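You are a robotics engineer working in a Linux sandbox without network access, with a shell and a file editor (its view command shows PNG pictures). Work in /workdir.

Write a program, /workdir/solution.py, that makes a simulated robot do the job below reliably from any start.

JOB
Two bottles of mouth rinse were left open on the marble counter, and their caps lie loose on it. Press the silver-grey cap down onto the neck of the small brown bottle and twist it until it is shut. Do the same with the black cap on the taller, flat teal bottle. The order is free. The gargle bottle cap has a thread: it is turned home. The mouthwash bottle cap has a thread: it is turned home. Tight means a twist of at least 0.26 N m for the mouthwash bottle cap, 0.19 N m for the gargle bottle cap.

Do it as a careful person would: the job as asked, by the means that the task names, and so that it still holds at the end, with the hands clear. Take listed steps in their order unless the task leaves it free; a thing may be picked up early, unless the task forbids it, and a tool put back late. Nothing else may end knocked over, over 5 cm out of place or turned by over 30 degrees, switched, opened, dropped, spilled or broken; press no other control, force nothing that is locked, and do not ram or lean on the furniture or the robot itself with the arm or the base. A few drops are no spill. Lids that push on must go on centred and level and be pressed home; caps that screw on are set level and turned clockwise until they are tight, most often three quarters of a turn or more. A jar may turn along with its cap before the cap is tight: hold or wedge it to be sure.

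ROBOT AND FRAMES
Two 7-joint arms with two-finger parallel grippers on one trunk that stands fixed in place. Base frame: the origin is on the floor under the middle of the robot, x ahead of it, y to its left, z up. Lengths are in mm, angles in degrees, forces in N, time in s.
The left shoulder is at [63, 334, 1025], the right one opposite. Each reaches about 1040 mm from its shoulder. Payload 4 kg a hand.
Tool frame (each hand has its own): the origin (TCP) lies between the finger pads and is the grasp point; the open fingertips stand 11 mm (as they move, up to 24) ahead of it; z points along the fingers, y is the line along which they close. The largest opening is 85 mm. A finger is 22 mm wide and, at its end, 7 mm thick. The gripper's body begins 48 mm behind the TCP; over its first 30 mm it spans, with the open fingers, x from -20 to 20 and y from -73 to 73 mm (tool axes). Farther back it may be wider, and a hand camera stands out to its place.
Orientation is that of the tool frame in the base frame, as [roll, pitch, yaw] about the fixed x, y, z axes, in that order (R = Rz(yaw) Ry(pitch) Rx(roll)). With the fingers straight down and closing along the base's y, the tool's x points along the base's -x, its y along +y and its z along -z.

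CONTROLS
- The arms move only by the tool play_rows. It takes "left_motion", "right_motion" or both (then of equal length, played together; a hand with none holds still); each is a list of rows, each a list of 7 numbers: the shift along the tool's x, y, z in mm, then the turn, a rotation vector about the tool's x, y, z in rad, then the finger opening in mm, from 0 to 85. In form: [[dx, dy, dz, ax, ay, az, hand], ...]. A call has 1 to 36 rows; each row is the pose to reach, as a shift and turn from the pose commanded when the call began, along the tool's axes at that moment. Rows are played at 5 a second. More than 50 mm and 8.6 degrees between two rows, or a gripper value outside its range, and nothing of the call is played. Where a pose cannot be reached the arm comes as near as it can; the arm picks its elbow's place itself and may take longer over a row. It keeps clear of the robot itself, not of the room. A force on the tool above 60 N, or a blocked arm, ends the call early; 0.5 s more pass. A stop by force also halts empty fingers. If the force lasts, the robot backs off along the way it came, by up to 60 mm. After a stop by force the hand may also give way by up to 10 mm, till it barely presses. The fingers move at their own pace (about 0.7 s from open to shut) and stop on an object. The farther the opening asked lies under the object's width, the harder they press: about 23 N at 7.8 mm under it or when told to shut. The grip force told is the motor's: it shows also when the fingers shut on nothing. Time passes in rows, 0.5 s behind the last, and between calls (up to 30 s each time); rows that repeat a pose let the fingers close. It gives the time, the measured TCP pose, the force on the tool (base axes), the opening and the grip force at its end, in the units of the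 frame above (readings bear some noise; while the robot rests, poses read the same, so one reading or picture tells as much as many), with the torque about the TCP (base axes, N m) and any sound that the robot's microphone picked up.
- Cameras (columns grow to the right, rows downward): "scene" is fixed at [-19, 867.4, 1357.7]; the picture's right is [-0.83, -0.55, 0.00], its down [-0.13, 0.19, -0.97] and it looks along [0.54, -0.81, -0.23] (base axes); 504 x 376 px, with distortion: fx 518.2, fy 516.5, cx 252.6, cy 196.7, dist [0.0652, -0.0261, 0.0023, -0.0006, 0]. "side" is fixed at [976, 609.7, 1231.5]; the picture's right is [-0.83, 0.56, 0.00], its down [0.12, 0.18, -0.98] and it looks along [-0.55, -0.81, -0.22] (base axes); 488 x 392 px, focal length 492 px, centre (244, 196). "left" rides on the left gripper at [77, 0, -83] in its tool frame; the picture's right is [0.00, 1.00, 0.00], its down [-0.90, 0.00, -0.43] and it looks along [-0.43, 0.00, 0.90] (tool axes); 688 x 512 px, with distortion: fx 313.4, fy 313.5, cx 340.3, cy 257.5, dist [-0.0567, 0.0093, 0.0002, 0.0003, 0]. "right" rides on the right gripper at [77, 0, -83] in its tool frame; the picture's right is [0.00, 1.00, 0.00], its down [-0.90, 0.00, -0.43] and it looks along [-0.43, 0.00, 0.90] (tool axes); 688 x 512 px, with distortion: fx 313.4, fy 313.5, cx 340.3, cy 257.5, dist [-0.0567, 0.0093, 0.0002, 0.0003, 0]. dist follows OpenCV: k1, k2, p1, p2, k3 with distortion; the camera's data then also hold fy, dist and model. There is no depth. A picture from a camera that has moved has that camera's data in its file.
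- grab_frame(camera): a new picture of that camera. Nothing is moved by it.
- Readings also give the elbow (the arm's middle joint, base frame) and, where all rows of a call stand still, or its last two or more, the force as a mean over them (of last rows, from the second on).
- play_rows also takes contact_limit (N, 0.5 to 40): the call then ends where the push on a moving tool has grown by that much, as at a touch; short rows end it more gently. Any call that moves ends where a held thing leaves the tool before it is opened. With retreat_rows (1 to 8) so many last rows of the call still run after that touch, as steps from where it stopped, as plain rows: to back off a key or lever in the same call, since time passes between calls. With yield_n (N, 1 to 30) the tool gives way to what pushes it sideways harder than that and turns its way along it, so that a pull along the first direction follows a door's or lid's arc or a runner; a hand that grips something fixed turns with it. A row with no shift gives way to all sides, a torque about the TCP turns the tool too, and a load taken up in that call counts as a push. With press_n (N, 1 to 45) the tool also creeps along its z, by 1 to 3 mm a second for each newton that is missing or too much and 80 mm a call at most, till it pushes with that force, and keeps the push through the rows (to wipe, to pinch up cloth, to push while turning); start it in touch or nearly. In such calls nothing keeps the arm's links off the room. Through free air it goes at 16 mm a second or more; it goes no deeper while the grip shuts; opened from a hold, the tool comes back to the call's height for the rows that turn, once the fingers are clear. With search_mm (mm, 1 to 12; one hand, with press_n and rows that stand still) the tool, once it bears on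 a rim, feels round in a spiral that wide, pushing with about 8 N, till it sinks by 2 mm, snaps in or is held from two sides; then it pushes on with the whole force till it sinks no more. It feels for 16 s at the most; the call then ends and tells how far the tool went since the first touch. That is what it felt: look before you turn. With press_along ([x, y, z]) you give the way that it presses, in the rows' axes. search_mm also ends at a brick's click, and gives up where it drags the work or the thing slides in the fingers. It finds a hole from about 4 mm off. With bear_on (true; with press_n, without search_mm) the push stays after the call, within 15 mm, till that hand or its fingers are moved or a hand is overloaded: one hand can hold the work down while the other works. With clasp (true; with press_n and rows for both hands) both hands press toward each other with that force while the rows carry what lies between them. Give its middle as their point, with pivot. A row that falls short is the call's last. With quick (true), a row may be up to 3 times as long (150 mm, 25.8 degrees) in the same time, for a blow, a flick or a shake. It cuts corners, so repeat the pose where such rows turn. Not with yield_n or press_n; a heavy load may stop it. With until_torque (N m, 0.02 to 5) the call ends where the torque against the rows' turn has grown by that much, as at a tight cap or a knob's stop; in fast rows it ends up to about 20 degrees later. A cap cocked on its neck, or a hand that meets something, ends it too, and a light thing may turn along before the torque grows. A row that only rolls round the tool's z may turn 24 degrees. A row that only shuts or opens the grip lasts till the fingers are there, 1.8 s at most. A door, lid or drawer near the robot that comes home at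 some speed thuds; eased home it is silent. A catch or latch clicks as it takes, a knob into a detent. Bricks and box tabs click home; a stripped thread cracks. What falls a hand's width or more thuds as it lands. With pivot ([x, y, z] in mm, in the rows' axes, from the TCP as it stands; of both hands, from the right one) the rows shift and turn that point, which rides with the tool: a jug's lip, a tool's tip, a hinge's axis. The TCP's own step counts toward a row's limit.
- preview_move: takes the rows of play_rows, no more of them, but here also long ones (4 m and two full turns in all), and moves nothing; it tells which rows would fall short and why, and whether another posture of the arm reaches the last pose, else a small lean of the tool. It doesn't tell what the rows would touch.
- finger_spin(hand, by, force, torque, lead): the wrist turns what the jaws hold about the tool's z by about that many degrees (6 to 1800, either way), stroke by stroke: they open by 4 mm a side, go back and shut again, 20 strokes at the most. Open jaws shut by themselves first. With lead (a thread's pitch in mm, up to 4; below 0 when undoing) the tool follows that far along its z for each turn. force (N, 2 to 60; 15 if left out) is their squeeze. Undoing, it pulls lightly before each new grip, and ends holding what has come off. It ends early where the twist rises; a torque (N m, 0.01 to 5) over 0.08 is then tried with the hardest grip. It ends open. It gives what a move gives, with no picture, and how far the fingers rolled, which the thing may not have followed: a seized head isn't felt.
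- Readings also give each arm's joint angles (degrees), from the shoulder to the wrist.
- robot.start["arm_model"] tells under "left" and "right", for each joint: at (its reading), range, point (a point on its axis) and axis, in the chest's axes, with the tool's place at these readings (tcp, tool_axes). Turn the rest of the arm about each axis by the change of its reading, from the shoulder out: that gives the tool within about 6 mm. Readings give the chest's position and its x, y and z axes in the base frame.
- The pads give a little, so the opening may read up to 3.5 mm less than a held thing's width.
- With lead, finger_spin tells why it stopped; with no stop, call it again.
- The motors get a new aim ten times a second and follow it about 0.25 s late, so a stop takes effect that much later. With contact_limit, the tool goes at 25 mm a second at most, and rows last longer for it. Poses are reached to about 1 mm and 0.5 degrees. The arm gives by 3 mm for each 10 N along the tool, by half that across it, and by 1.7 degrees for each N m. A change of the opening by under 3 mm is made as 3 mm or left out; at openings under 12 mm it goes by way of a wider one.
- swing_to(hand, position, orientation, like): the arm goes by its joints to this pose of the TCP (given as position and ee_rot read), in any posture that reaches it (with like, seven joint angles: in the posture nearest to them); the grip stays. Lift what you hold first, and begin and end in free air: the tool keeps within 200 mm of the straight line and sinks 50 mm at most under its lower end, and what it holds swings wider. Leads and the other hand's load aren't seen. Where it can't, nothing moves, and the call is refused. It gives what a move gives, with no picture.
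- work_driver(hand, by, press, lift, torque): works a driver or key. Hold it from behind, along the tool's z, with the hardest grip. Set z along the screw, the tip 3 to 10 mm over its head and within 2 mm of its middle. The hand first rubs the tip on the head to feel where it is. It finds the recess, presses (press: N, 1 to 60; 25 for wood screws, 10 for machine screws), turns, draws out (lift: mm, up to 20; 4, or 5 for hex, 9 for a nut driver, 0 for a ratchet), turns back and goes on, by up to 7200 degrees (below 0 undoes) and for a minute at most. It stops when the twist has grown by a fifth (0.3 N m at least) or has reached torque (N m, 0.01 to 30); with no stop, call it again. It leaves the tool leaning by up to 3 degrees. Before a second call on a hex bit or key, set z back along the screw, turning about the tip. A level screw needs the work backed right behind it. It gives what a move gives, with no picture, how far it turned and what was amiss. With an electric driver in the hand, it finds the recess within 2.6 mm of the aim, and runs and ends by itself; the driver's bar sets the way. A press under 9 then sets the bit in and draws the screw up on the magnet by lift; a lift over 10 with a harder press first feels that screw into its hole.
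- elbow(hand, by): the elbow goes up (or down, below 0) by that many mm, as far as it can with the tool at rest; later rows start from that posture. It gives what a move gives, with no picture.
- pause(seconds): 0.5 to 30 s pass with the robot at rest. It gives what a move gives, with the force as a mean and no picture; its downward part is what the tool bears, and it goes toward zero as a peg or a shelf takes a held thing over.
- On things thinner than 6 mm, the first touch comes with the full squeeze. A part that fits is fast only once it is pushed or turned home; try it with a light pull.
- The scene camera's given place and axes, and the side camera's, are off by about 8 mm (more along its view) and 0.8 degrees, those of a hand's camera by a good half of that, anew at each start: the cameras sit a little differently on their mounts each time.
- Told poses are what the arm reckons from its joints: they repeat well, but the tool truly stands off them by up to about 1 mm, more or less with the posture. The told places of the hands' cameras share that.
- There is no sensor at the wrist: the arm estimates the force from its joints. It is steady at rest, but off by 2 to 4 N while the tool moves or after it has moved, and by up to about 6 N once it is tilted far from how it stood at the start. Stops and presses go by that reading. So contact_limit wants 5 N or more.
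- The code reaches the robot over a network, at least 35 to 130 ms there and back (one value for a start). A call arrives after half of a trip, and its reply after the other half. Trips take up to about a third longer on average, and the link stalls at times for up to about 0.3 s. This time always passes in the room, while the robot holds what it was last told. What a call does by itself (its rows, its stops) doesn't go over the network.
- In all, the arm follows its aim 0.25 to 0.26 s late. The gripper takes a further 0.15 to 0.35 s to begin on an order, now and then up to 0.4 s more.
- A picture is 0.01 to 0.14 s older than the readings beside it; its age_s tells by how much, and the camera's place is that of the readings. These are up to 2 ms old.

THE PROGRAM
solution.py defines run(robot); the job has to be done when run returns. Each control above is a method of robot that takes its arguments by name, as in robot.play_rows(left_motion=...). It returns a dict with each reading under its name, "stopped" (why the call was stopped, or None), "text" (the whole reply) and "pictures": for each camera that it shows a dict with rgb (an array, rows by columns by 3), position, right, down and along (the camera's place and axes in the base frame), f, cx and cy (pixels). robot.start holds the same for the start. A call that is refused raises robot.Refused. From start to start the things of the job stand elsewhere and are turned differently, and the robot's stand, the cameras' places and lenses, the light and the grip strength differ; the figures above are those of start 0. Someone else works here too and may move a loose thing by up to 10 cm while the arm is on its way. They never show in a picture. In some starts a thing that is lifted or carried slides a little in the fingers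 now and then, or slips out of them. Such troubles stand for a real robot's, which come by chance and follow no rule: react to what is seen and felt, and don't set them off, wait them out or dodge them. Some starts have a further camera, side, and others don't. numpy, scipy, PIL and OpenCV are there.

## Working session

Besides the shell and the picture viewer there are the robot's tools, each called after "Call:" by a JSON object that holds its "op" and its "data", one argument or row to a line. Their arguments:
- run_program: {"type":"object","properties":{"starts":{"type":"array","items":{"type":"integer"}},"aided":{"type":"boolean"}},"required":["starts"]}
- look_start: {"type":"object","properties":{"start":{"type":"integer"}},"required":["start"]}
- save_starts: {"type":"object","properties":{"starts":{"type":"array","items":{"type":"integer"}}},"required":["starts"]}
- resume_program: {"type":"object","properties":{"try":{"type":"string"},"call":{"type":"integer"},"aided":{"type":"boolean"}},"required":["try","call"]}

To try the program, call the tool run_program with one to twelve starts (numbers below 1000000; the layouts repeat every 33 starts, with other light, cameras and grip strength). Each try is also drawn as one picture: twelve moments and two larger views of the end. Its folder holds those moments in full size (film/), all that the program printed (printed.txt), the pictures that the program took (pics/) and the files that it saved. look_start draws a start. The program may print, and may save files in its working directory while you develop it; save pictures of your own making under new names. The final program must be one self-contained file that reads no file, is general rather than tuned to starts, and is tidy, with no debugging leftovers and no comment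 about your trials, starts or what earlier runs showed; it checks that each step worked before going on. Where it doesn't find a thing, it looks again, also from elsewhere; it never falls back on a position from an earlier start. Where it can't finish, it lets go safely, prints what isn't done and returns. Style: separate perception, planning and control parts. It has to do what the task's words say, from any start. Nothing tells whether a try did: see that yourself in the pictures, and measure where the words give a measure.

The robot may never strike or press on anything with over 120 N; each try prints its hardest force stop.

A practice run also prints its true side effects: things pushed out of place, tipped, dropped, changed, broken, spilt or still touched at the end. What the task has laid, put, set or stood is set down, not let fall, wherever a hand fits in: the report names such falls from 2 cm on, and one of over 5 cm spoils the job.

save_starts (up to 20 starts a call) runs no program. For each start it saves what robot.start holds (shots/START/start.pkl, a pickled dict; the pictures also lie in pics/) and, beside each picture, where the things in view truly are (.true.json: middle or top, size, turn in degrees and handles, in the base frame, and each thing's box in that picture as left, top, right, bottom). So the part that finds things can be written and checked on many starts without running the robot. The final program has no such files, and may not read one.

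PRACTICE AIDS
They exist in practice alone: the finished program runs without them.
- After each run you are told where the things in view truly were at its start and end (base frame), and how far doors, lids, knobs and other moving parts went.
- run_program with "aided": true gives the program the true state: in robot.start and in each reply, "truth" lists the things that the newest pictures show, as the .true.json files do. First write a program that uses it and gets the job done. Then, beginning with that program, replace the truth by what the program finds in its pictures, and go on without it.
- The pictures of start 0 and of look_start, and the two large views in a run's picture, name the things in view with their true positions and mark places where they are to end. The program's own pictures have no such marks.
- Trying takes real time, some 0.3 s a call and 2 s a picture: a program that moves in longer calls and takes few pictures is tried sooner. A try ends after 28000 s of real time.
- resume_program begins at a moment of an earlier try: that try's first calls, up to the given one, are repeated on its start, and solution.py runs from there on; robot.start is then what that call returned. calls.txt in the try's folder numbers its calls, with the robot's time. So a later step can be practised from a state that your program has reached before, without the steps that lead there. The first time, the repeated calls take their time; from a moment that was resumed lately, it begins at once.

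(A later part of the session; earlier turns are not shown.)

Call:
{"op": "run_program", "data": {
  "starts": [101,102,107,110,113,115],
  "aided": true
}}

```text
start 101: the program ran to its end; ended at 2194 s after 1179 calls; force stops 0; side effects: none; picture: runs/033_start101/film.png
truly, at the start (base frame, mm): gargle bottle middle [722.0, 122.0, 904.0], turned -131.0 degrees; mouthwash bottle middle [679.0, -38.0, 945.0], turned -47.0 degrees; gargle bottle cap middle [610.0, 170.0, 860.0], turned 180.0 degrees; mouthwash bottle cap middle [600.0, -170.0, 860.0], turned 180.0 degrees; heated roller middle [700.0, 225.0, 881.0], turned 180.0 degrees; developer bottle pump middle [645.0, -415.0, 1044.0], slid to -0.0 (shut 0.0, open 12.0); face towel middle [662.0, 403.0, 853.0], its own corners [[563.0, 506.0, 853.0], [557.0, 309.0, 853.0], [756.0, 303.0, 853.0], [762.0, 500.0, 853.0]], 100% lying open
truly, at the end (base frame, mm): gargle bottle middle [763.0, 173.0, 904.0], turned -117.0 degrees; mouthwash bottle middle [678.0, -38.0, 945.0], turned -47.0 degrees; developer bottle pump middle [645.0, -415.0, 1044.0], slid to -0.0 (shut 0.0, open 12.0); developer bottle middle [650.0, -415.0, 934.0], turned -90.0 degrees; gargling cup middle [640.0, -575.0, 895.0], turned 180.0 degrees; face towel middle [662.0, 403.0, 853.0], its own corners [[563.0, 506.0, 853.0], [557.0, 309.0, 853.0], [756.0, 303.0, 853.0], [762.0, 500.0, 853.0]], 100% lying open
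truly, parts that move: developer bottle pump slides from 0 (shut) to 12 (open) mm: -0 at the start, -0 to -0 on the way, -0 at the end; towel warmer button slides from 0 (shut) to 2 (open) mm: -0 at the start, -0 to -0 on the way, -0 at the end; roller case button slides from 0 (shut) to 2 (open) mm: -0 at the start, -0 to -0 on the way, -0 at the end; roller case lid turns from 0 (shut) to 100 (open) degrees: -0 at the start, -0 to -0 on the way, -0 at the end; facial steamer switch turns from -7 (shut) to 7 (open) degrees: -7 at the start, -7 to -7 on the way, -7 at the end; wax warmer dial turns from 0 (shut) to 180 (open) degrees: 0 at the start, 0 to 0 on the way, 0 at the end; straightener arm turns from 0 (shut) to 9 (open) degrees: 9 at the start, 9 to 9 on the way, 9 at the end; straightener heat switch slides from 0 (shut) to 20 (open) mm: 0 at the start, 0 to 0 on the way, 0 at the end
PREFIX DONE 86
the gargle bottle isn't where it was; letting go and looking again
the gargle bottle cap turns freely, as it does upside down; letting go and looking again
the mouthwash bottle cap turns freely, as it does upside down; letting go and looking again
the mouthwash bottle cap is tight: it has borne a twist of 0.48 N m
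the gargle bottle cap is tight: it has borne a twist of 0.41 N m

start 102: the program crashed; ended at 1754 s after 975 calls; force stops 0; side effects: mouthwash tipped; mouthwash/cap tipped; mouthwash was pushed out of place; mouthwash was dropped, not set down; picture: runs/033_start102/film.png
truly, at the start (base frame, mm): gargle bottle middle [787.0, 106.0, 904.0], turned 69.0 degrees; mouthwash bottle middle [773.0, -53.0, 945.0], turned 105.0 degrees; mouthwash bottle cap middle [650.0, -170.0, 860.0], turned 180.0 degrees
truly, at the end (base frame, mm): gargle bottle middle [825.0, 51.0, 904.0], turned 88.0 degrees; mouthwash bottle middle [174.0, -113.0, 67.0], turned 131.0 degrees; developer bottle pump middle [695.0, -415.0, 1044.0], slid to -0.0 (shut 0.0, open 12.0); developer bottle middle [700.0, -415.0, 934.0], turned -90.0 degrees; gargling cup middle [690.0, -575.0, 895.0], turned 180.0 degrees; face towel middle [712.0, 403.0, 853.0], its own corners [[613.0, 506.0, 853.0], [607.0, 309.0, 853.0], [806.0, 302.0, 853.0], [812.0, 500.0, 853.0]], 100% lying open
truly, parts that move: developer bottle pump slides from 0 (shut) to 12 (open) mm: -0 at the start, -0 to -0 on the way, -0 at the end; roller case button slides from 0 (shut) to 2 (open) mm: -0 at the start, -0 to -0 on the way, -0 at the end; roller case lid turns from 0 (shut) to 100 (open) degrees: -0 at the start, -0 to -0 on the way, -0 at the end; facial steamer switch turns from -7 (shut) to 7 (open) degrees: -7 at the start, -7 to -7 on the way, -7 at the end; wax warmer dial turns from 0 (shut) to 180 (open) degrees: 0 at the start, 0 to 0 on the way, 0 at the end; towel warmer button slides from 0 (shut) to 2 (open) mm: -0 at the start, -0 to -0 on the way, -0 at the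 end; straightener arm turns from 0 (shut) to 9 (open) degrees: 9 at the start, 9 to 9 on the way, 9 at the end; straightener heat switch slides from 0 (shut) to 20 (open) mm: 0 at the start, 0 to 0 on the way, 0 at the end
PREFIX DONE 86
the gargle bottle isn't where it was; letting go and looking again
the left hand was stopped in row 8 (left hand): the held thing left the tool; the commanded pose is now the measured one; letting go and looking again
the left hand was stopped in row 3 (left hand): the held thing left the tool; the commanded pose is now the measured one; letting go and looking again
the mouthwash bottle doesn't show; letting go and looking again
the gargle bottle cap turns freely, as it does upside down; letting go and looking again
the gargle bottle cap is tight: it has borne a twist of 0.36 N m
the mouthwash bottle doesn't show; letting go and looking again
the mouthwash bottle doesn't show; letting go and looking again
the mouthwash bottle doesn't show; letting go and looking again
the mouthwash bottle doesn't show; letting go and looking again
Traceback (most recent call last):
  File "solution.py", line 1941, in run
    _run(SPY)
    ~~~~^^^^^
  File "solution.py", line 1884, in run
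    _real(robot)
    ~~~~~^^^^^^^
  File "solution.py", line 1863, in run
    worker.work()
    ~~~~~~~~~~~^^
  File "solution.py", line 1845, in work
    self.advance(job)
    ~~~~~~~~~~~~^^^^^
  File "solution.py", line 1807, in advance
    return self.send_home(job)
           ~~~~~~~~~~~~~~^^^^^
  File "solution.py", line 1792, in send_home
    self.handler.shift(plan_return(self.handler.world, self.handler.homes[job.bottle]))
                       ~~~~~~~~~~~^^^^^^^^^^^^^^^^^^^^^^^^^^^^^^^^^^^^^^^^^^^^^^^^^^^^
  File "solution.py", line 1293, in plan_return
    move = plan_shift(world, home.shape, places, margin, headings)
  File "solution.py", line 1217, in plan_shift
    for grasp in itertools.islice(grasps(world, hand, shape, [way], margin), 3)]
                 ~~~~~~~~~~~~~~~~^^^^^^^^^^^^^^^^^^^^^^^^^^^^^^^^^^^^^^^^^^^^^^
  File "solution.py", line 1048, in grasps
    thing = world.things[shape]
            ~~~~~~~~~~~~^^^^^^^
KeyError: Shape(name='mouthwash bottle', sections=((0, 40, 21), (157, 40, 21), (190, 16.5, 16.5), (190.1, 13, 13), (206.5, 13, 13)))

start 107: the program ran to its end; ended at 1676 s after 903 calls; force stops 0; side effects: none; picture: runs/033_start107/film.png
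truly, at the start (base frame, mm): gargle bottle middle [745.0, 66.0, 904.0], turned 105.0 degrees; mouthwash bottle middle [744.0, -113.0, 945.0], turned -106.0 degrees; gargle bottle cap middle [660.0, 170.0, 860.0], turned 180.0 degrees; mouthwash bottle cap middle [650.0, -170.0, 860.0], turned 180.0 degrees
truly, at the end (base frame, mm): gargle bottle middle [649.0, 84.0, 904.0], turned 109.0 degrees; mouthwash bottle middle [736.0, -104.0, 945.0], turned -96.0 degrees; developer bottle pump middle [695.0, -415.0, 1044.0], slid to -0.0 (shut 0.0, open 12.0); developer bottle middle [700.0, -415.0, 934.0], turned -90.0 degrees; gargling cup middle [690.0, -575.0, 895.0], turned 180.0 degrees; face towel middle [712.0, 403.0, 853.0], its own corners [[613.0, 506.0, 853.0], [607.0, 309.0, 853.0], [806.0, 302.0, 853.0], [812.0, 500.0, 853.0]], 100% lying open
truly, parts that move: roller case button slides from 0 (shut) to 2 (open) mm: -0 at the start, -0 to -0 on the way, -0 at the end; roller case lid turns from 0 (shut) to 100 (open) degrees: -0 at the start, -0 to -0 on the way, -0 at the end; facial steamer switch turns from -7 (shut) to 7 (open) degrees: -7 at the start, -7 to -7 on the way, -7 at the end; wax warmer dial turns from 0 (shut) to 180 (open) degrees: 0 at the start, 0 to 0 on the way, 0 at the end; towel warmer button slides from 0 (shut) to 2 (open) mm: -0 at the start, -0 to -0 on the way, -0 at the end; straightener arm turns from 0 (shut) to 9 (open) degrees: 9 at the start, 9 to 9 on the way, 9 at the end; straightener heat switch slides from 0 (shut) to 20 (open) mm: 0 at the start, 0 to 0 on the way, 0 at the end; developer bottle pump slides from 0 (shut) to 12 (open) mm: -0 at the start, -0 to -0 on the way, -0 at the end
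PREFIX DONE 86
the gargle bottle isn't where it was; letting go and looking again
the gargle bottle cap turns freely, as it does upside down; letting go and looking again
the mouthwash bottle cap is tight: it has borne a twist of 0.46 N m
the gargle bottle cap is tight: it has borne a twist of 0.47 N m

start 110: the program ran to its end; ended at 1264 s after 702 calls; force stops 0; side effects: none; picture: runs/033_start110/film.png
truly, at the start (base frame, mm): gargle bottle middle [700.0, 90.0, 904.0], turned 180.0 degrees; mouthwash bottle middle [713.0, -43.0, 945.0], turned 156.0 degrees; developer bottle pump middle [645.0, -415.0, 1044.0], slid to -0.0 (shut 0.0, open 12.0); mouthwash bottle cap middle [600.0, -170.0, 860.0], turned 180.0 degrees; gargle bottle cap middle [610.0, 170.0, 860.0], turned 180.0 degrees; developer bottle middle [650.0, -415.0, 934.0], turned -90.0 degrees; heated roller middle [700.0, 225.0, 881.0], turned 180.0 degrees; straightener arm middle [766.0, -265.0, 897.0], turned to 9.0 degrees (shut 0.0, open 9.0)
truly, at the end (base frame, mm): gargle bottle middle [700.0, 90.0, 904.0], turned -180.0 degrees; mouthwash bottle middle [715.0, -44.0, 945.0], turned 166.0 degrees; developer bottle pump middle [645.0, -415.0, 1044.0], slid to -0.0 (shut 0.0, open 12.0); developer bottle middle [650.0, -415.0, 934.0], turned -90.0 degrees; gargling cup middle [640.0, -575.0, 895.0], turned 180.0 degrees; face towel middle [662.0, 403.0, 853.0], its own corners [[563.0, 506.0, 853.0], [557.0, 309.0, 853.0], [756.0, 303.0, 853.0], [762.0, 500.0, 853.0]], 100% lying open
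truly, parts that move: developer bottle pump slides from 0 (shut) to 12 (open) mm: -0 at the start, -0 to -0 on the way, -0 at the end; straightener arm turns from 0 (shut) to 9 (open) degrees: 9 at the start, 9 to 9 on the way, 9 at the end; towel warmer button slides from 0 (shut) to 2 (open) mm: -0 at the start, -0 to -0 on the way, -0 at the end; roller case button slides from 0 (shut) to 2 (open) mm: -0 at the start, -0 to -0 on the way, -0 at the end; roller case lid turns from 0 (shut) to 100 (open) degrees: -0 at the start, -0 to -0 on the way, -0 at the end; facial steamer switch turns from -7 (shut) to 7 (open) degrees: -7 at the start, -7 to -7 on the way, -7 at the end; wax warmer dial turns from 0 (shut) to 180 (open) degrees: 0 at the start, 0 to 0 on the way, 0 at the end; straightener heat switch slides from 0 (shut) to 20 (open) mm: 0 at the start, 0 to 0 on the way, 0 at the end
prefix the right hand was stopped in row 10 (right hand): the held thing left the tool; the commanded pose is now the measured one
PREFIX DONE 77
the gargle bottle cap turns freely, as it does upside down; letting go and looking again
the gargle bottle cap is tight: it has borne a twist of 0.47 N m
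the mouthwash bottle cap is tight: it has borne a twist of 0.48 N m

start 113: the program ran to its end; ended at 1855 s after 1015 calls; force stops 0; side effects: none; picture: runs/033_start113/film.png
truly, at the start (base frame, mm): gargle bottle middle [815.0, 71.0, 904.0], turned -70.0 degrees; mouthwash bottle middle [786.0, -118.0, 945.0], turned 67.0 degrees; gargle bottle cap middle [710.0, 170.0, 860.0], turned 180.0 degrees
truly, at the end (base frame, mm): gargle bottle middle [809.0, 73.0, 904.0], turned -71.0 degrees; mouthwash bottle middle [784.0, -125.0, 945.0], turned 66.0 degrees; developer bottle pump middle [745.0, -415.0, 1044.0], slid to -0.0 (shut 0.0, open 12.0); developer bottle middle [750.0, -415.0, 934.0], turned -90.0 degrees; gargling cup middle [740.0, -575.0, 895.0], turned 180.0 degrees
truly, parts that move: developer bottle pump slides from 0 (shut) to 12 (open) mm: -0 at the start, -0 to -0 on the way, -0 at the end; roller case button slides from 0 (shut) to 2 (open) mm: -0 at the start, -0 to -0 on the way, -0 at the end; roller case lid turns from 0 (shut) to 100 (open) degrees: -0 at the start, -0 to -0 on the way, -0 at the end; wax warmer dial turns from 0 (shut) to 180 (open) degrees: 0 at the start, 0 to 0 on the way, 0 at the end; straightener arm turns from 0 (shut) to 9 (open) degrees: 9 at the start, 9 to 9 on the way, 9 at the end; facial steamer switch turns from -7 (shut) to 7 (open) degrees: -7 at the start, -7 to -7 on the way, -7 at the end; kettle lid turns from 0 (shut) to 82 (open) degrees: -0 at the start, -0 to -0 on the way, -0 at the end; straightener heat switch slides from 0 (shut) to 20 (open) mm: 0 at the start, 0 to 0 on the way, 0 at the end
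PREFIX DONE 88
the left hand was stopped in row 9 (left hand): the held thing left the tool; the commanded pose is now the measured one; letting go and looking again
the gargle bottle cap is tight: it has borne a twist of 0.46 N m
the mouthwash bottle cap turns freely, as it does upside down; letting go and looking again
the mouthwash bottle cap is tight: it has borne a twist of 0.46 N m

start 115: the program ran to its end; ended at 1492 s after 799 calls; force stops 0; side effects: none; picture: runs/033_start115/film.png
truly, at the start (base frame, mm): gargle bottle middle [749.0, 12.0, 904.0], turned -79.0 degrees; mouthwash bottle middle [760.0, -146.0, 945.0], turned -86.0 degrees; mouthwash bottle cap middle [650.0, -220.0, 860.0], turned 180.0 degrees; developer bottle pump middle [694.0, -465.0, 1044.0], slid to -0.0 (shut 0.0, open 12.0); gargle bottle cap middle [660.0, 120.0, 860.0], turned 180.0 degrees; developer bottle middle [700.0, -465.0, 934.0], turned -90.0 degrees
truly, at the end (base frame, mm): gargle bottle middle [749.0, 13.0, 904.0], turned -79.0 degrees; mouthwash bottle middle [760.0, -146.0, 945.0], turned -84.0 degrees; developer bottle pump middle [694.0, -465.0, 1044.0], slid to -0.0 (shut 0.0, open 12.0); developer bottle middle [700.0, -465.0, 934.0], turned -90.0 degrees; gargling cup middle [690.0, -625.0, 895.0], turned 180.0 degrees
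truly, parts that move: developer bottle pump slides from 0 (shut) to 12 (open) mm: -0 at the start, -0 to -0 on the way, -0 at the end; roller case button slides from 0 (shut) to 2 (open) mm: -0 at the start, -0 to -0 on the way, -0 at the end; roller case lid turns from 0 (shut) to 100 (open) degrees: -0 at the start, -0 to -0 on the way, -0 at the end; wax warmer dial turns from 0 (shut) to 180 (open) degrees: 0 at the start, 0 to 0 on the way, 0 at the end; towel warmer button slides from 0 (shut) to 2 (open) mm: -0 at the start, -0 to -0 on the way, -0 at the end; straightener arm turns from 0 (shut) to 9 (open) degrees: 9 at the start, 9 to 9 on the way, 9 at the end; facial steamer switch turns from -7 (shut) to 7 (open) degrees: -7 at the start, -7 to -7 on the way, -7 at the end; kettle lid turns from 0 (shut) to 82 (open) degrees: -0 at the start, -0 to -0 on the way, -0 at the end
PREFIX DONE 86
the gargle bottle cap is tight: it has borne a twist of 0.47 N m
the mouthwash bottle cap turns freely, as it does upside down; letting go and looking again
the mouthwash bottle cap is tight: it has borne a twist of 0.47 N m
```

```bash
cd /workdir && grep -n '>>>' runs/033_start102/log.txt | head -60; wc -l src/*.py
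```

```text
82:>>> PREFIX DONE 86
161:>>> the gargle bottle isn't where it was; letting go and looking again
292:>>> the left hand was stopped in row 8 (left hand): the held thing left the tool; the commanded pose is now the measured one; letting go and looking again
393:>>> the left hand was stopped in row 3 (left hand): the held thing left the tool; the commanded pose is now the measured one; letting go and looking again
416:>>> the mouthwash bottle doesn't show; letting go and looking again
551:>>> the gargle bottle cap turns freely, as it does upside down; letting go and looking again
734:>>> the gargle bottle cap is tight: it has borne a twist of 0.36 N m
818:>>> the mouthwash bottle doesn't show; letting go and looking again
836:>>> the mouthwash bottle doesn't show; letting go and looking again
854:>>> the mouthwash bottle doesn't show; letting go and looking again
872:>>> the mouthwash bottle doesn't show; letting go and looking again
  238 src/10_models.py
  590 src/20_perception.py
  486 src/30_planning.py
  146 src/40_control.py
  404 src/50_job.py
 1864 total
```

View /workdir/runs/033_start102/film.png

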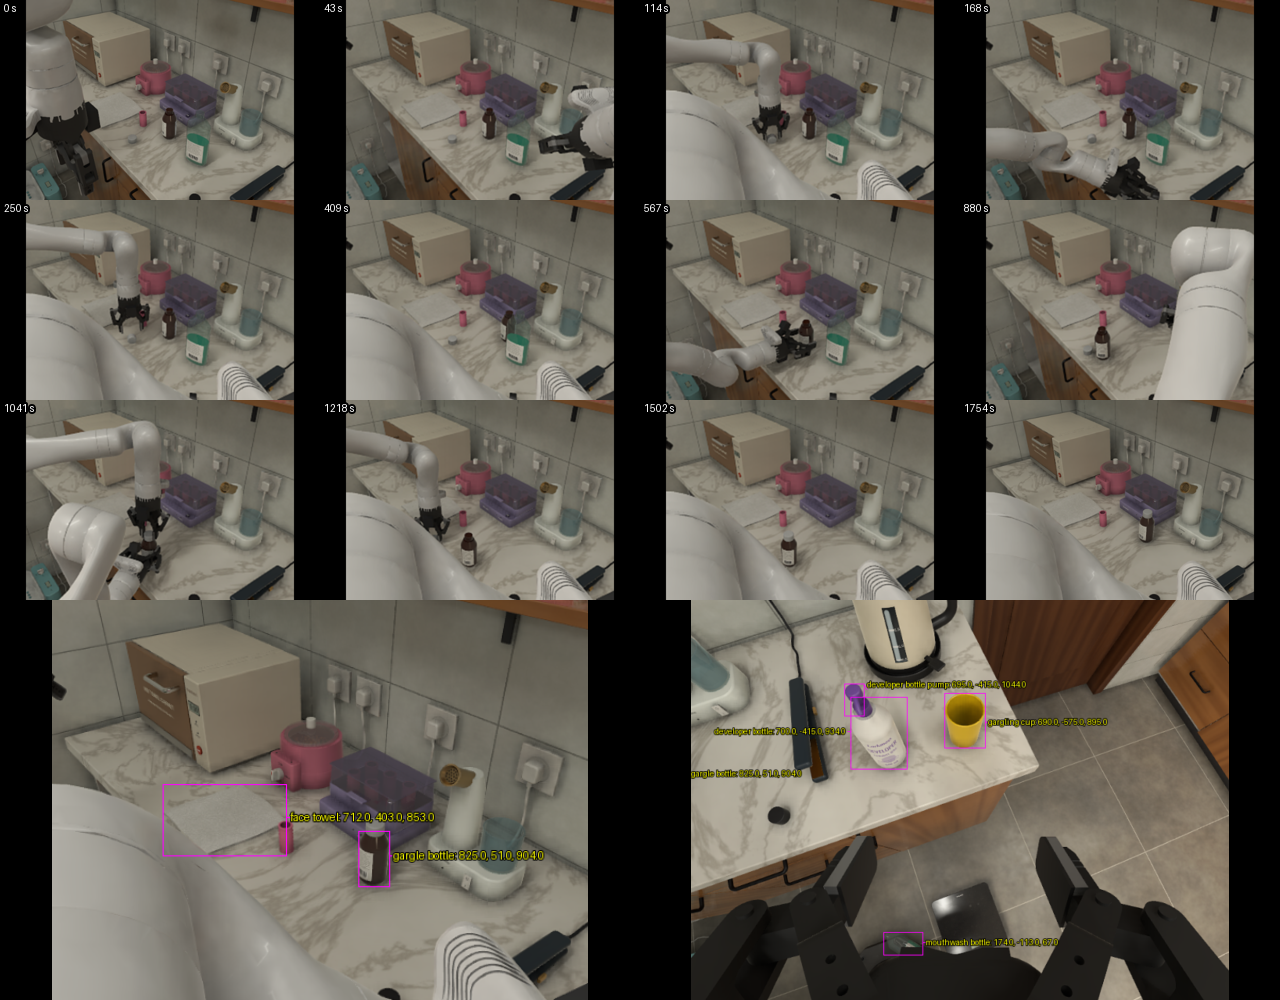

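```bash
cd /workdir && cat src/50_job.py
```

```text
# ======================================================================================
# The job
# ======================================================================================

EASE = 9.0                 # by which the fingers open to let a thing stand between them
SEAT_FORCE = 8.0
MOST_STROKES = 4           # a cap that still turns freely after these has missed the thread
SEAL_TWIST = 0.13          # from here on, a cap counts as resisting
WANTED_RESERVE, LEAST_RESERVE = 0.17, 0.08      # over the twist asked: the torque is an estimate
LOOK_EVERY = 40.0          # on the way down to a bottle, which someone may move meanwhile
PATIENCE = 6               # setbacks after which a cap is given up
ROUNDS = 24


class Handler:
    """Looks at things, takes, carries and leaves them, and keeps the picture of the world."""

    def __init__(self, robot):
        readings = dict(robot.start)
        self.arms = {hand: Arm(robot, hand, readings) for hand in HANDS}
        self.eyes = Eyes()
        self.world = None
        self.homes = {}        # bottle: where it stood when it was first taken
        self.grasps = {}       # hand: its grasp, from the first move till it has withdrawn
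        self.trails = {}       # hand: the way back to where its load can be set down
        self.fallen = set()    # things that may have come to rest on either end
        self.upside_down = set()

    def look(self, hand):
        return self.eyes.prepare(View(hand, *self.arms[hand].picture()))

    def survey(self, elsewhere):
        views = []
        for hand, arm in self.arms.items():
            arm.swing(rest_pose(hand))
        for hand, arm in self.arms.items():
            for pose in survey_poses(hand, elsewhere):
                arm.move(pose, TRAVEL)
                views.append(View(hand, *arm.picture()))
            arm.swing(rest_pose(hand))
        self.world = self.eyes.survey(views, self.world)

    def aim(self, grasp, close=False, slack=15.0):
        """Looks at the thing again and returns the grasp, set right by what is seen."""
        shape = grasp.thing.shape
        seen = self.eyes.track(self.look(grasp.hand), grasp.thing, close)
        if seen is None or np.linalg.norm(seen.foot - grasp.thing.foot) > slack:
            raise Trouble(f"the {shape.name} isn't where it was")
        if close and grasp.grip[4] < 25.0:
            self.world = self.world.levelled(seen.foot[2])
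        self.world = self.world.with_thing(seen)
        self.grasps[grasp.hand] = grasp.aimed_at(seen)
        return self.grasps[grasp.hand]

    def approach(self, grasp):
        """Takes the open hand to a grasp's stand-off, with an eye on a bottle that it goes for."""
        arm, thing = self.arms[grasp.hand], grasp.thing
        start, above, stand_off, _ = grasp.path
        arm.swing(start)
        arm.set_fingers(grasp.opening)
        self.grasps[grasp.hand] = grasp
        arm.follow([above], TRAVEL)
        legs = 1 if thing.shape in CAPS else int(path_length([above, stand_off]) / LOOK_EVERY) + 1
        for pose in np.linspace(above, stand_off, legs + 1)[1:]:
            if thing.shape not in CAPS and self.eyes.has_gone(self.look(grasp.hand), thing):
                raise Trouble(f"the {thing.shape.name} isn't where it was")
            arm.follow([pose], CAREFUL, contact_limit=BUMP)

    def take(self, grasp):
        self.approach(grasp)
        stand_off = grasp.path[-2]
        for share in (0.5, 1.0):
            grasp = self.aim(grasp)
            self.arms[grasp.hand].move(stand_off + share * (grasp.grip - stand_off), contact_limit=BUMP)
        return self.close_on(self.aim(grasp, close=True))

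    def close_on(self, grasp):
        arm, shape = self.arms[grasp.hand], grasp.thing.shape
        arm.follow([grasp.grip], GENTLE)
        arm.grip(shape)
        self.trails[grasp.hand] = []
        if shape not in CAPS:
            self.homes.setdefault(shape, grasp.thing)
        return grasp

    def as_it_stands(self, grasp):
        """The grasp of a thing that has just been set down, from where the hand is."""
        pose = self.arms[grasp.hand].pose
        return replace(grasp, thing=self.world.things[grasp.thing.shape], path=[pose], twist=0.0)

    def take_anew(self, grasp):
        """Grips a bottle that has just been set down, and that may have slid in the fingers."""
        return self.close_on(self.aim(self.as_it_stands(grasp), close=True, slack=TRACKING_REACH))

    def haul(self, grasp, pose):
        """Carries a bottle by feel: one that slides down and drags on the counter would tip over,
        so it is stood there and gripped anew."""
        arm, shape = self.arms[grasp.hand], grasp.thing.shape
        for _ in range(4):
            if not arm.steer(pose, GENTLE, contact_limit=TOUCH):
                return arm.expect(pose)
            arm.wait(1.0)
            if not arm.holds(shape):
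                raise Trouble(f"the {shape.name} left the fingers")
            self.set_down(grasp)
            self.take_anew(grasp)
            arm.move(shifted(arm.pose, (pose - arm.pose)[2] * UP))
        raise Trouble(f"the {shape.name} keeps meeting something")

    def carry(self, grasp, poses):
        arm, shape = self.arms[grasp.hand], grasp.thing.shape
        for pose in poses:
            if shape in CAPS:
                arm.move(pose, GENTLE)
            else:
                self.haul(grasp, pose)
            if not arm.holds(shape):
                raise Trouble(f"the {shape.name} left the fingers")
            self.trails[grasp.hand].append(pose)

    def set_down(self, grasp):
        """Lowers the held thing till it stands, and eases the fingers off it."""
        arm = self.arms[grasp.hand]
        pose = grasp.lowered(arm.pose)
        arm.steer(shifted(pose, -0.5 * UP), 12.0, contact_limit=TOUCH)
        arm.set_fingers(grasp.thing.shape.width + EASE)
        del self.trails[grasp.hand]
        self.world = self.world.with_thing(grasp.thing_at(pose))
        arm.move(pose)

    def bring(self, grasp, move):
        self.carry(grasp, move.poses_from(grasp.grip))
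        self.set_down(grasp)

    def put_back(self, grasp):
        """Takes a carried thing back the way it came. One that has slipped out is below the hand."""
        arm = self.arms[grasp.hand]
        arm.wait(1.0)
        if arm.holds(grasp.thing.shape):
            self.carry(grasp, self.trails[grasp.hand][::-1])
            self.set_down(grasp)
        else:
            self.world = self.world.with_thing(grasp.thing_at(grasp.lowered(arm.pose)))
            self.fallen.add(grasp.thing.shape)
            del self.trails[grasp.hand]

    def withdraw(self, hand):
        """Puts back what the hand still carries, and takes it to its rest."""
        arm, grasp = self.arms[hand], self.grasps.get(hand)
        if hand in self.trails:
            self.put_back(grasp)
        if grasp:
            arm.set_fingers(grasp.opening)
            shape, other = grasp.thing.shape, self.arms[OTHER[hand]]
            space = Space(self.world, hand, grasp.opening, shape, partner=(other.pose, round(other.width)))
            thing = self.world.things.get(shape)
            path = way_out(space, arm.pose, thing is not None and thing.distance(arm.position) < 25.0)
            arm.follow(path[1:2], GENTLE)
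            arm.follow(path[2:], TRAVEL)
            del self.grasps[hand]
        arm.swing(rest_pose(hand))
        arm.set_fingers(WIDE_OPEN)

    def shift(self, move):
        self.bring(self.take(move.grasp), move)
        self.withdraw(move.grasp.hand)

    def turn_over(self, move):
        """Turns a cap over. The hand tips it onto its side, unless it lies so already, turns back
        round it with the fingers eased, so that it can't roll away, and tips it onto its end."""
        self.bring(self.take(move.grasp), move)
        arm, heading = self.arms[move.grasp.hand], move.end[3]
        cap = self.world.things[move.grasp.thing.shape]
        onto_side, onto_end = (11.0, 20.0), (CAP_RADIUS, 15.5)
        self.fallen.add(cap.shape)
        for taken_at, left_at in [onto_end] if cap.lying else [onto_side, onto_end]:
            arm.move(tipping_pose(cap, heading, STEEP, taken_at))
            arm.grip(cap.shape)
            arm.follow([tipping_pose(cap, heading, pitch, 27.0) for pitch in (STEEP, SHALLOW)], GENTLE)
            arm.move(tipping_pose(cap, heading, SHALLOW, left_at))
            arm.set_fingers(cap.shape.width + EASE)
        self.upside_down.discard(cap.shape)
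        arm.move(shifted(move.end, 5.0 * UP))
        self.withdraw(arm.hand)

    def hold_at_station(self, move):
        """Brings a bottle to its station and grips it anew, since it may have slid on the way."""
        grasp = self.take(move.grasp)
        way_back = replace(move, path=move.poses_from(grasp.grip)[::-1])
        station = move.grasp.thing_at(move.end).foot
        for _ in range(3):
            self.bring(grasp, move)
            grasp = self.take_anew(grasp)
            self.aim(grasp, close=True)
            grasp = self.grasps[grasp.hand] = self.as_it_stands(grasp)
            end = grasp.pose_at(station, move.end[3])
            if np.linalg.norm((end - grasp.grip)[:4]) < 6.0:
                break
            move = Move(grasp, [grasp.grip, end], LIFT)
        return grasp, way_back


class Capping:
    """Puts a job's cap on its bottle, which one hand holds at a station with the grasp `hold`."""

    def __init__(self, handler, job, hold):
        self.handler, self.job, self.bottle, self.heading = handler, job, hold.thing, hold.grip[3]
        self.holder, self.capper = handler.arms[hold.hand], handler.arms[OTHER[hold.hand]]
        self.seat = None       # the capper's pose on the neck's axis
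        self.trail = []        # the way that the cap has come

    def fetch(self):
        handler, job = self.handler, self.job
        fetches = (plan_fetch(handler.world, job, self.holder.hand, self.holder.pose, margin)
                   for margin in (*MARGINS, LEAST_MARGIN))
        for grasp, path in filter(None, fetches):
            grasp = handler.take(grasp)
            handler.world = handler.world.without(job.cap)
            return handler.carry(grasp, [shifted(grasp.grip, LIFT * UP), *path[1:]])
        raise Trouble(f"there is no room to fetch the {job.cap.name}")

    def find_on_neck(self):
        """Takes up the work on a cap that is on the neck already."""
        grasp = plan_regrip(self.handler.world, self.job, self.holder.hand, self.holder.pose)
        self.handler.approach(grasp)
        self.capper.move(grasp.grip, contact_limit=BUMP)
        self.seat = grasp.grip

    def centre(self, aside):
        """Brings the cap's rim just over the neck, as the holder's camera sees both. Returns the
        rim's middle in the capper's tool frame."""
        target = self.bottle.foot + (self.bottle.shape.height + HOVER_GAP) * UP + aside * level(self.heading)
        below = CAP_BELOW_TCP
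        for _ in range(5):
            views = [self.handler.look(arm.hand) for arm in (self.holder, self.capper)]
            rim, offset = self.handler.eyes.held_cap(*views, self.job.cap, below)
            if np.linalg.norm((target - rim) * (1, 1, 0.4)) < 1.3:
                return offset @ self.capper.axes
            below = -offset[2]
            self.capper.move(shifted(self.capper.pose, target - rim), contact_limit=BUMP)
        raise Trouble(f"the {self.job.cap.name} doesn't come to rest over the neck")

    def set_on(self, aside):
        """Presses the cap down onto the neck, and turns it under that push so that the thread catches."""
        capper, rim = self.capper, self.centre(aside)
        capper.roll(-STROKE / 2, rim)
        self.trail = self.handler.trails.pop(capper.hand)
        capper.press(SEAT_FORCE, seconds=2.8)
        capper.roll(STROKE, rim, press_n=SEAT_FORCE)
        self.seat = make_pose(capper.position + capper.axes @ rim + CAP_BELOW_TCP * UP, self.heading, 90.0)

    def lift_off(self):
        self.grip_anew(0.0)
        self.capper.move(hover_pose(self.bottle, self.heading), contact_limit=TOUCH)
        self.handler.trails[self.capper.hand] = self.trail

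    def grip_anew(self, turn):
        self.capper.set_fingers(CAP_OPENING)
        self.capper.move(make_pose(self.seat[:3], self.heading + turn, 90.0), TRAVEL)
        self.capper.grip(self.job.cap)

    def stroke(self, wanted):
        """Turns the cap clockwise, by small steps once it resists, till the twist is as wanted or the
        stroke is at its end. Returns the greatest twist that has come through to the holder."""
        self.grip_anew(STROKE / 2)
        relaxed, turned, twist = self.holder.strain, 0.0, 0.0
        while twist < wanted and turned < STROKE - 4.0:
            step = 10.0 if twist < SEAL_TWIST else 1.3
            self.capper.roll(step)
            turned += step
            twist = max(twist, relaxed - self.holder.strain)
        return twist

    def screw_home(self):
        """Turns the cap on, stroke by stroke, and returns the greatest twist that it has borne."""
        wanted, twist = self.job.tight + WANTED_RESERVE, 0.0
        for _ in range(MOST_STROKES):
            twist = max(twist, self.stroke(wanted))
            if twist >= wanted:
                break
        return twist

    def run(self):
        """A cap looks alike from both ends: one that has fallen and then finds no thread is upside down."""
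        cap, asides, least = self.job.cap, [2.0, -2.0], self.job.tight + LEAST_RESERVE
        if self.bottle.capped:
            self.find_on_neck()
        else:
            self.fetch()
            self.set_on(0.0)
        while (twist := self.screw_home()) < least and asides:
            self.lift_off()
            if cap in self.handler.fallen and self.trail:
                self.handler.upside_down.add(cap)
                raise Trouble(f"the {cap.name} turns freely, as it does upside down")
            print(f"the {cap.name} turns freely; setting it on anew")
            self.set_on(asides.pop(0))
        self.capper.set_fingers(CAP_OPENING)
        self.capper.move(shifted(self.capper.pose, 22.0 * UP))
        if twist < least:
            raise Trouble(f"the {cap.name} doesn't get tight")
        print(f"the {cap.name} is tight: it has borne a twist of {twist:.2f} N m")


class Worker:
    """Goes round by round: looks over the counter, and does the next thing that is left to do."""

    def __init__(self, robot):
        self.handler = Handler(robot)
        self.shut = set()
        self.setbacks = dict.fromkeys(JOBS, 0)

    def is_shut(self, job):
        bottle = self.handler.world.things.get(job.bottle) if self.handler.world else None
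        return job in self.shut and bottle is not None and bottle.capped

    def is_home(self, job):
        home = self.handler.homes.get(job.bottle)
        bottle = home and self.handler.world.things.get(job.bottle)
        return not home or (bottle is not None and np.linalg.norm(bottle.foot - home.foot) < 35.0
                            and abs(wrap(bottle.yaw - home.yaw)) < 26.0)

    def wants_cap(self, job):
        return not self.is_shut(job) and self.setbacks[job] < PATIENCE

    def wants_return(self, job):
        return not self.is_home(job) and self.setbacks[job] < PATIENCE + 2

    def send_home(self, job):
        self.handler.shift(plan_return(self.handler.world, self.handler.homes[job.bottle]))

    def right_cap(self, job):
        """Turns a fallen cap over, or makes room for that."""
        move = plan_tipping(self.handler.world, job.cap)
        if move:
            self.handler.turn_over(move)
        elif not self.is_home(job):
            self.send_home(job)
        else:
            raise Trouble(f"there is no room to turn the {job.cap.name} over")

    def advance(self, job):
        handler = self.handler
        if not self.wants_cap(job):
            return self.send_home(job)
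        cap = handler.world.things.get(job.cap)
        if cap and (cap.lying or job.cap in handler.upside_down):
            return self.right_cap(job)
        move, for_capping = plan_job(handler.world, job)
        if not for_capping:
            return handler.shift(move)
        hold, way_back = handler.hold_at_station(move)
        Capping(handler, job, hold).run()
        self.shut.add(job)
        handler.withdraw(OTHER[hold.hand])
        handler.bring(hold, way_back)
        handler.withdraw(hold.hand)

    def let_go(self):
        """Withdraws both hands, the later one first; tells whether they have come clear."""
        handler = self.handler
        busy = list(handler.grasps)[::-1]
        if busy:
            handler.world = replace(handler.world, failed=(*handler.world.failed, handler.grasps[busy[0]].grip))
        for hand in dict.fromkeys([*busy, *HANDS]):
            for _ in range(3):
                try:
                    handler.withdraw(hand)
                    break
                except Trouble as trouble:
                    print(trouble)
        return not handler.grasps

    def work(self):
        for _ in range(ROUNDS):
            job = None
            try:
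                self.handler.survey(elsewhere=sum(self.setbacks.values()) % 2 == 1)
                left = [job for job in JOBS if self.wants_cap(job) or self.wants_return(job)]
                if not left:
                    break
                job = min(left, key=lambda job: self.setbacks[job] // 2)
                self.advance(job)
            except (Trouble, ValueError, cv2.error) as trouble:      # the latter from a picture that shows too little
                print(f"{trouble}; letting go and looking again")
                for each in [job] if job else JOBS:
                    self.setbacks[each] += 1
                if not self.let_go():
                    break

    def report(self):
        for job in JOBS:
            if not self.is_shut(job):
                print(f"not done: the {job.cap.name} isn't tight on its bottle")
            if not self.is_home(job):
                print(f"not done: the {job.bottle.name} isn't back at its place")


def run(robot):
    worker = Worker(robot)
    worker.work()
    worker.report()
```

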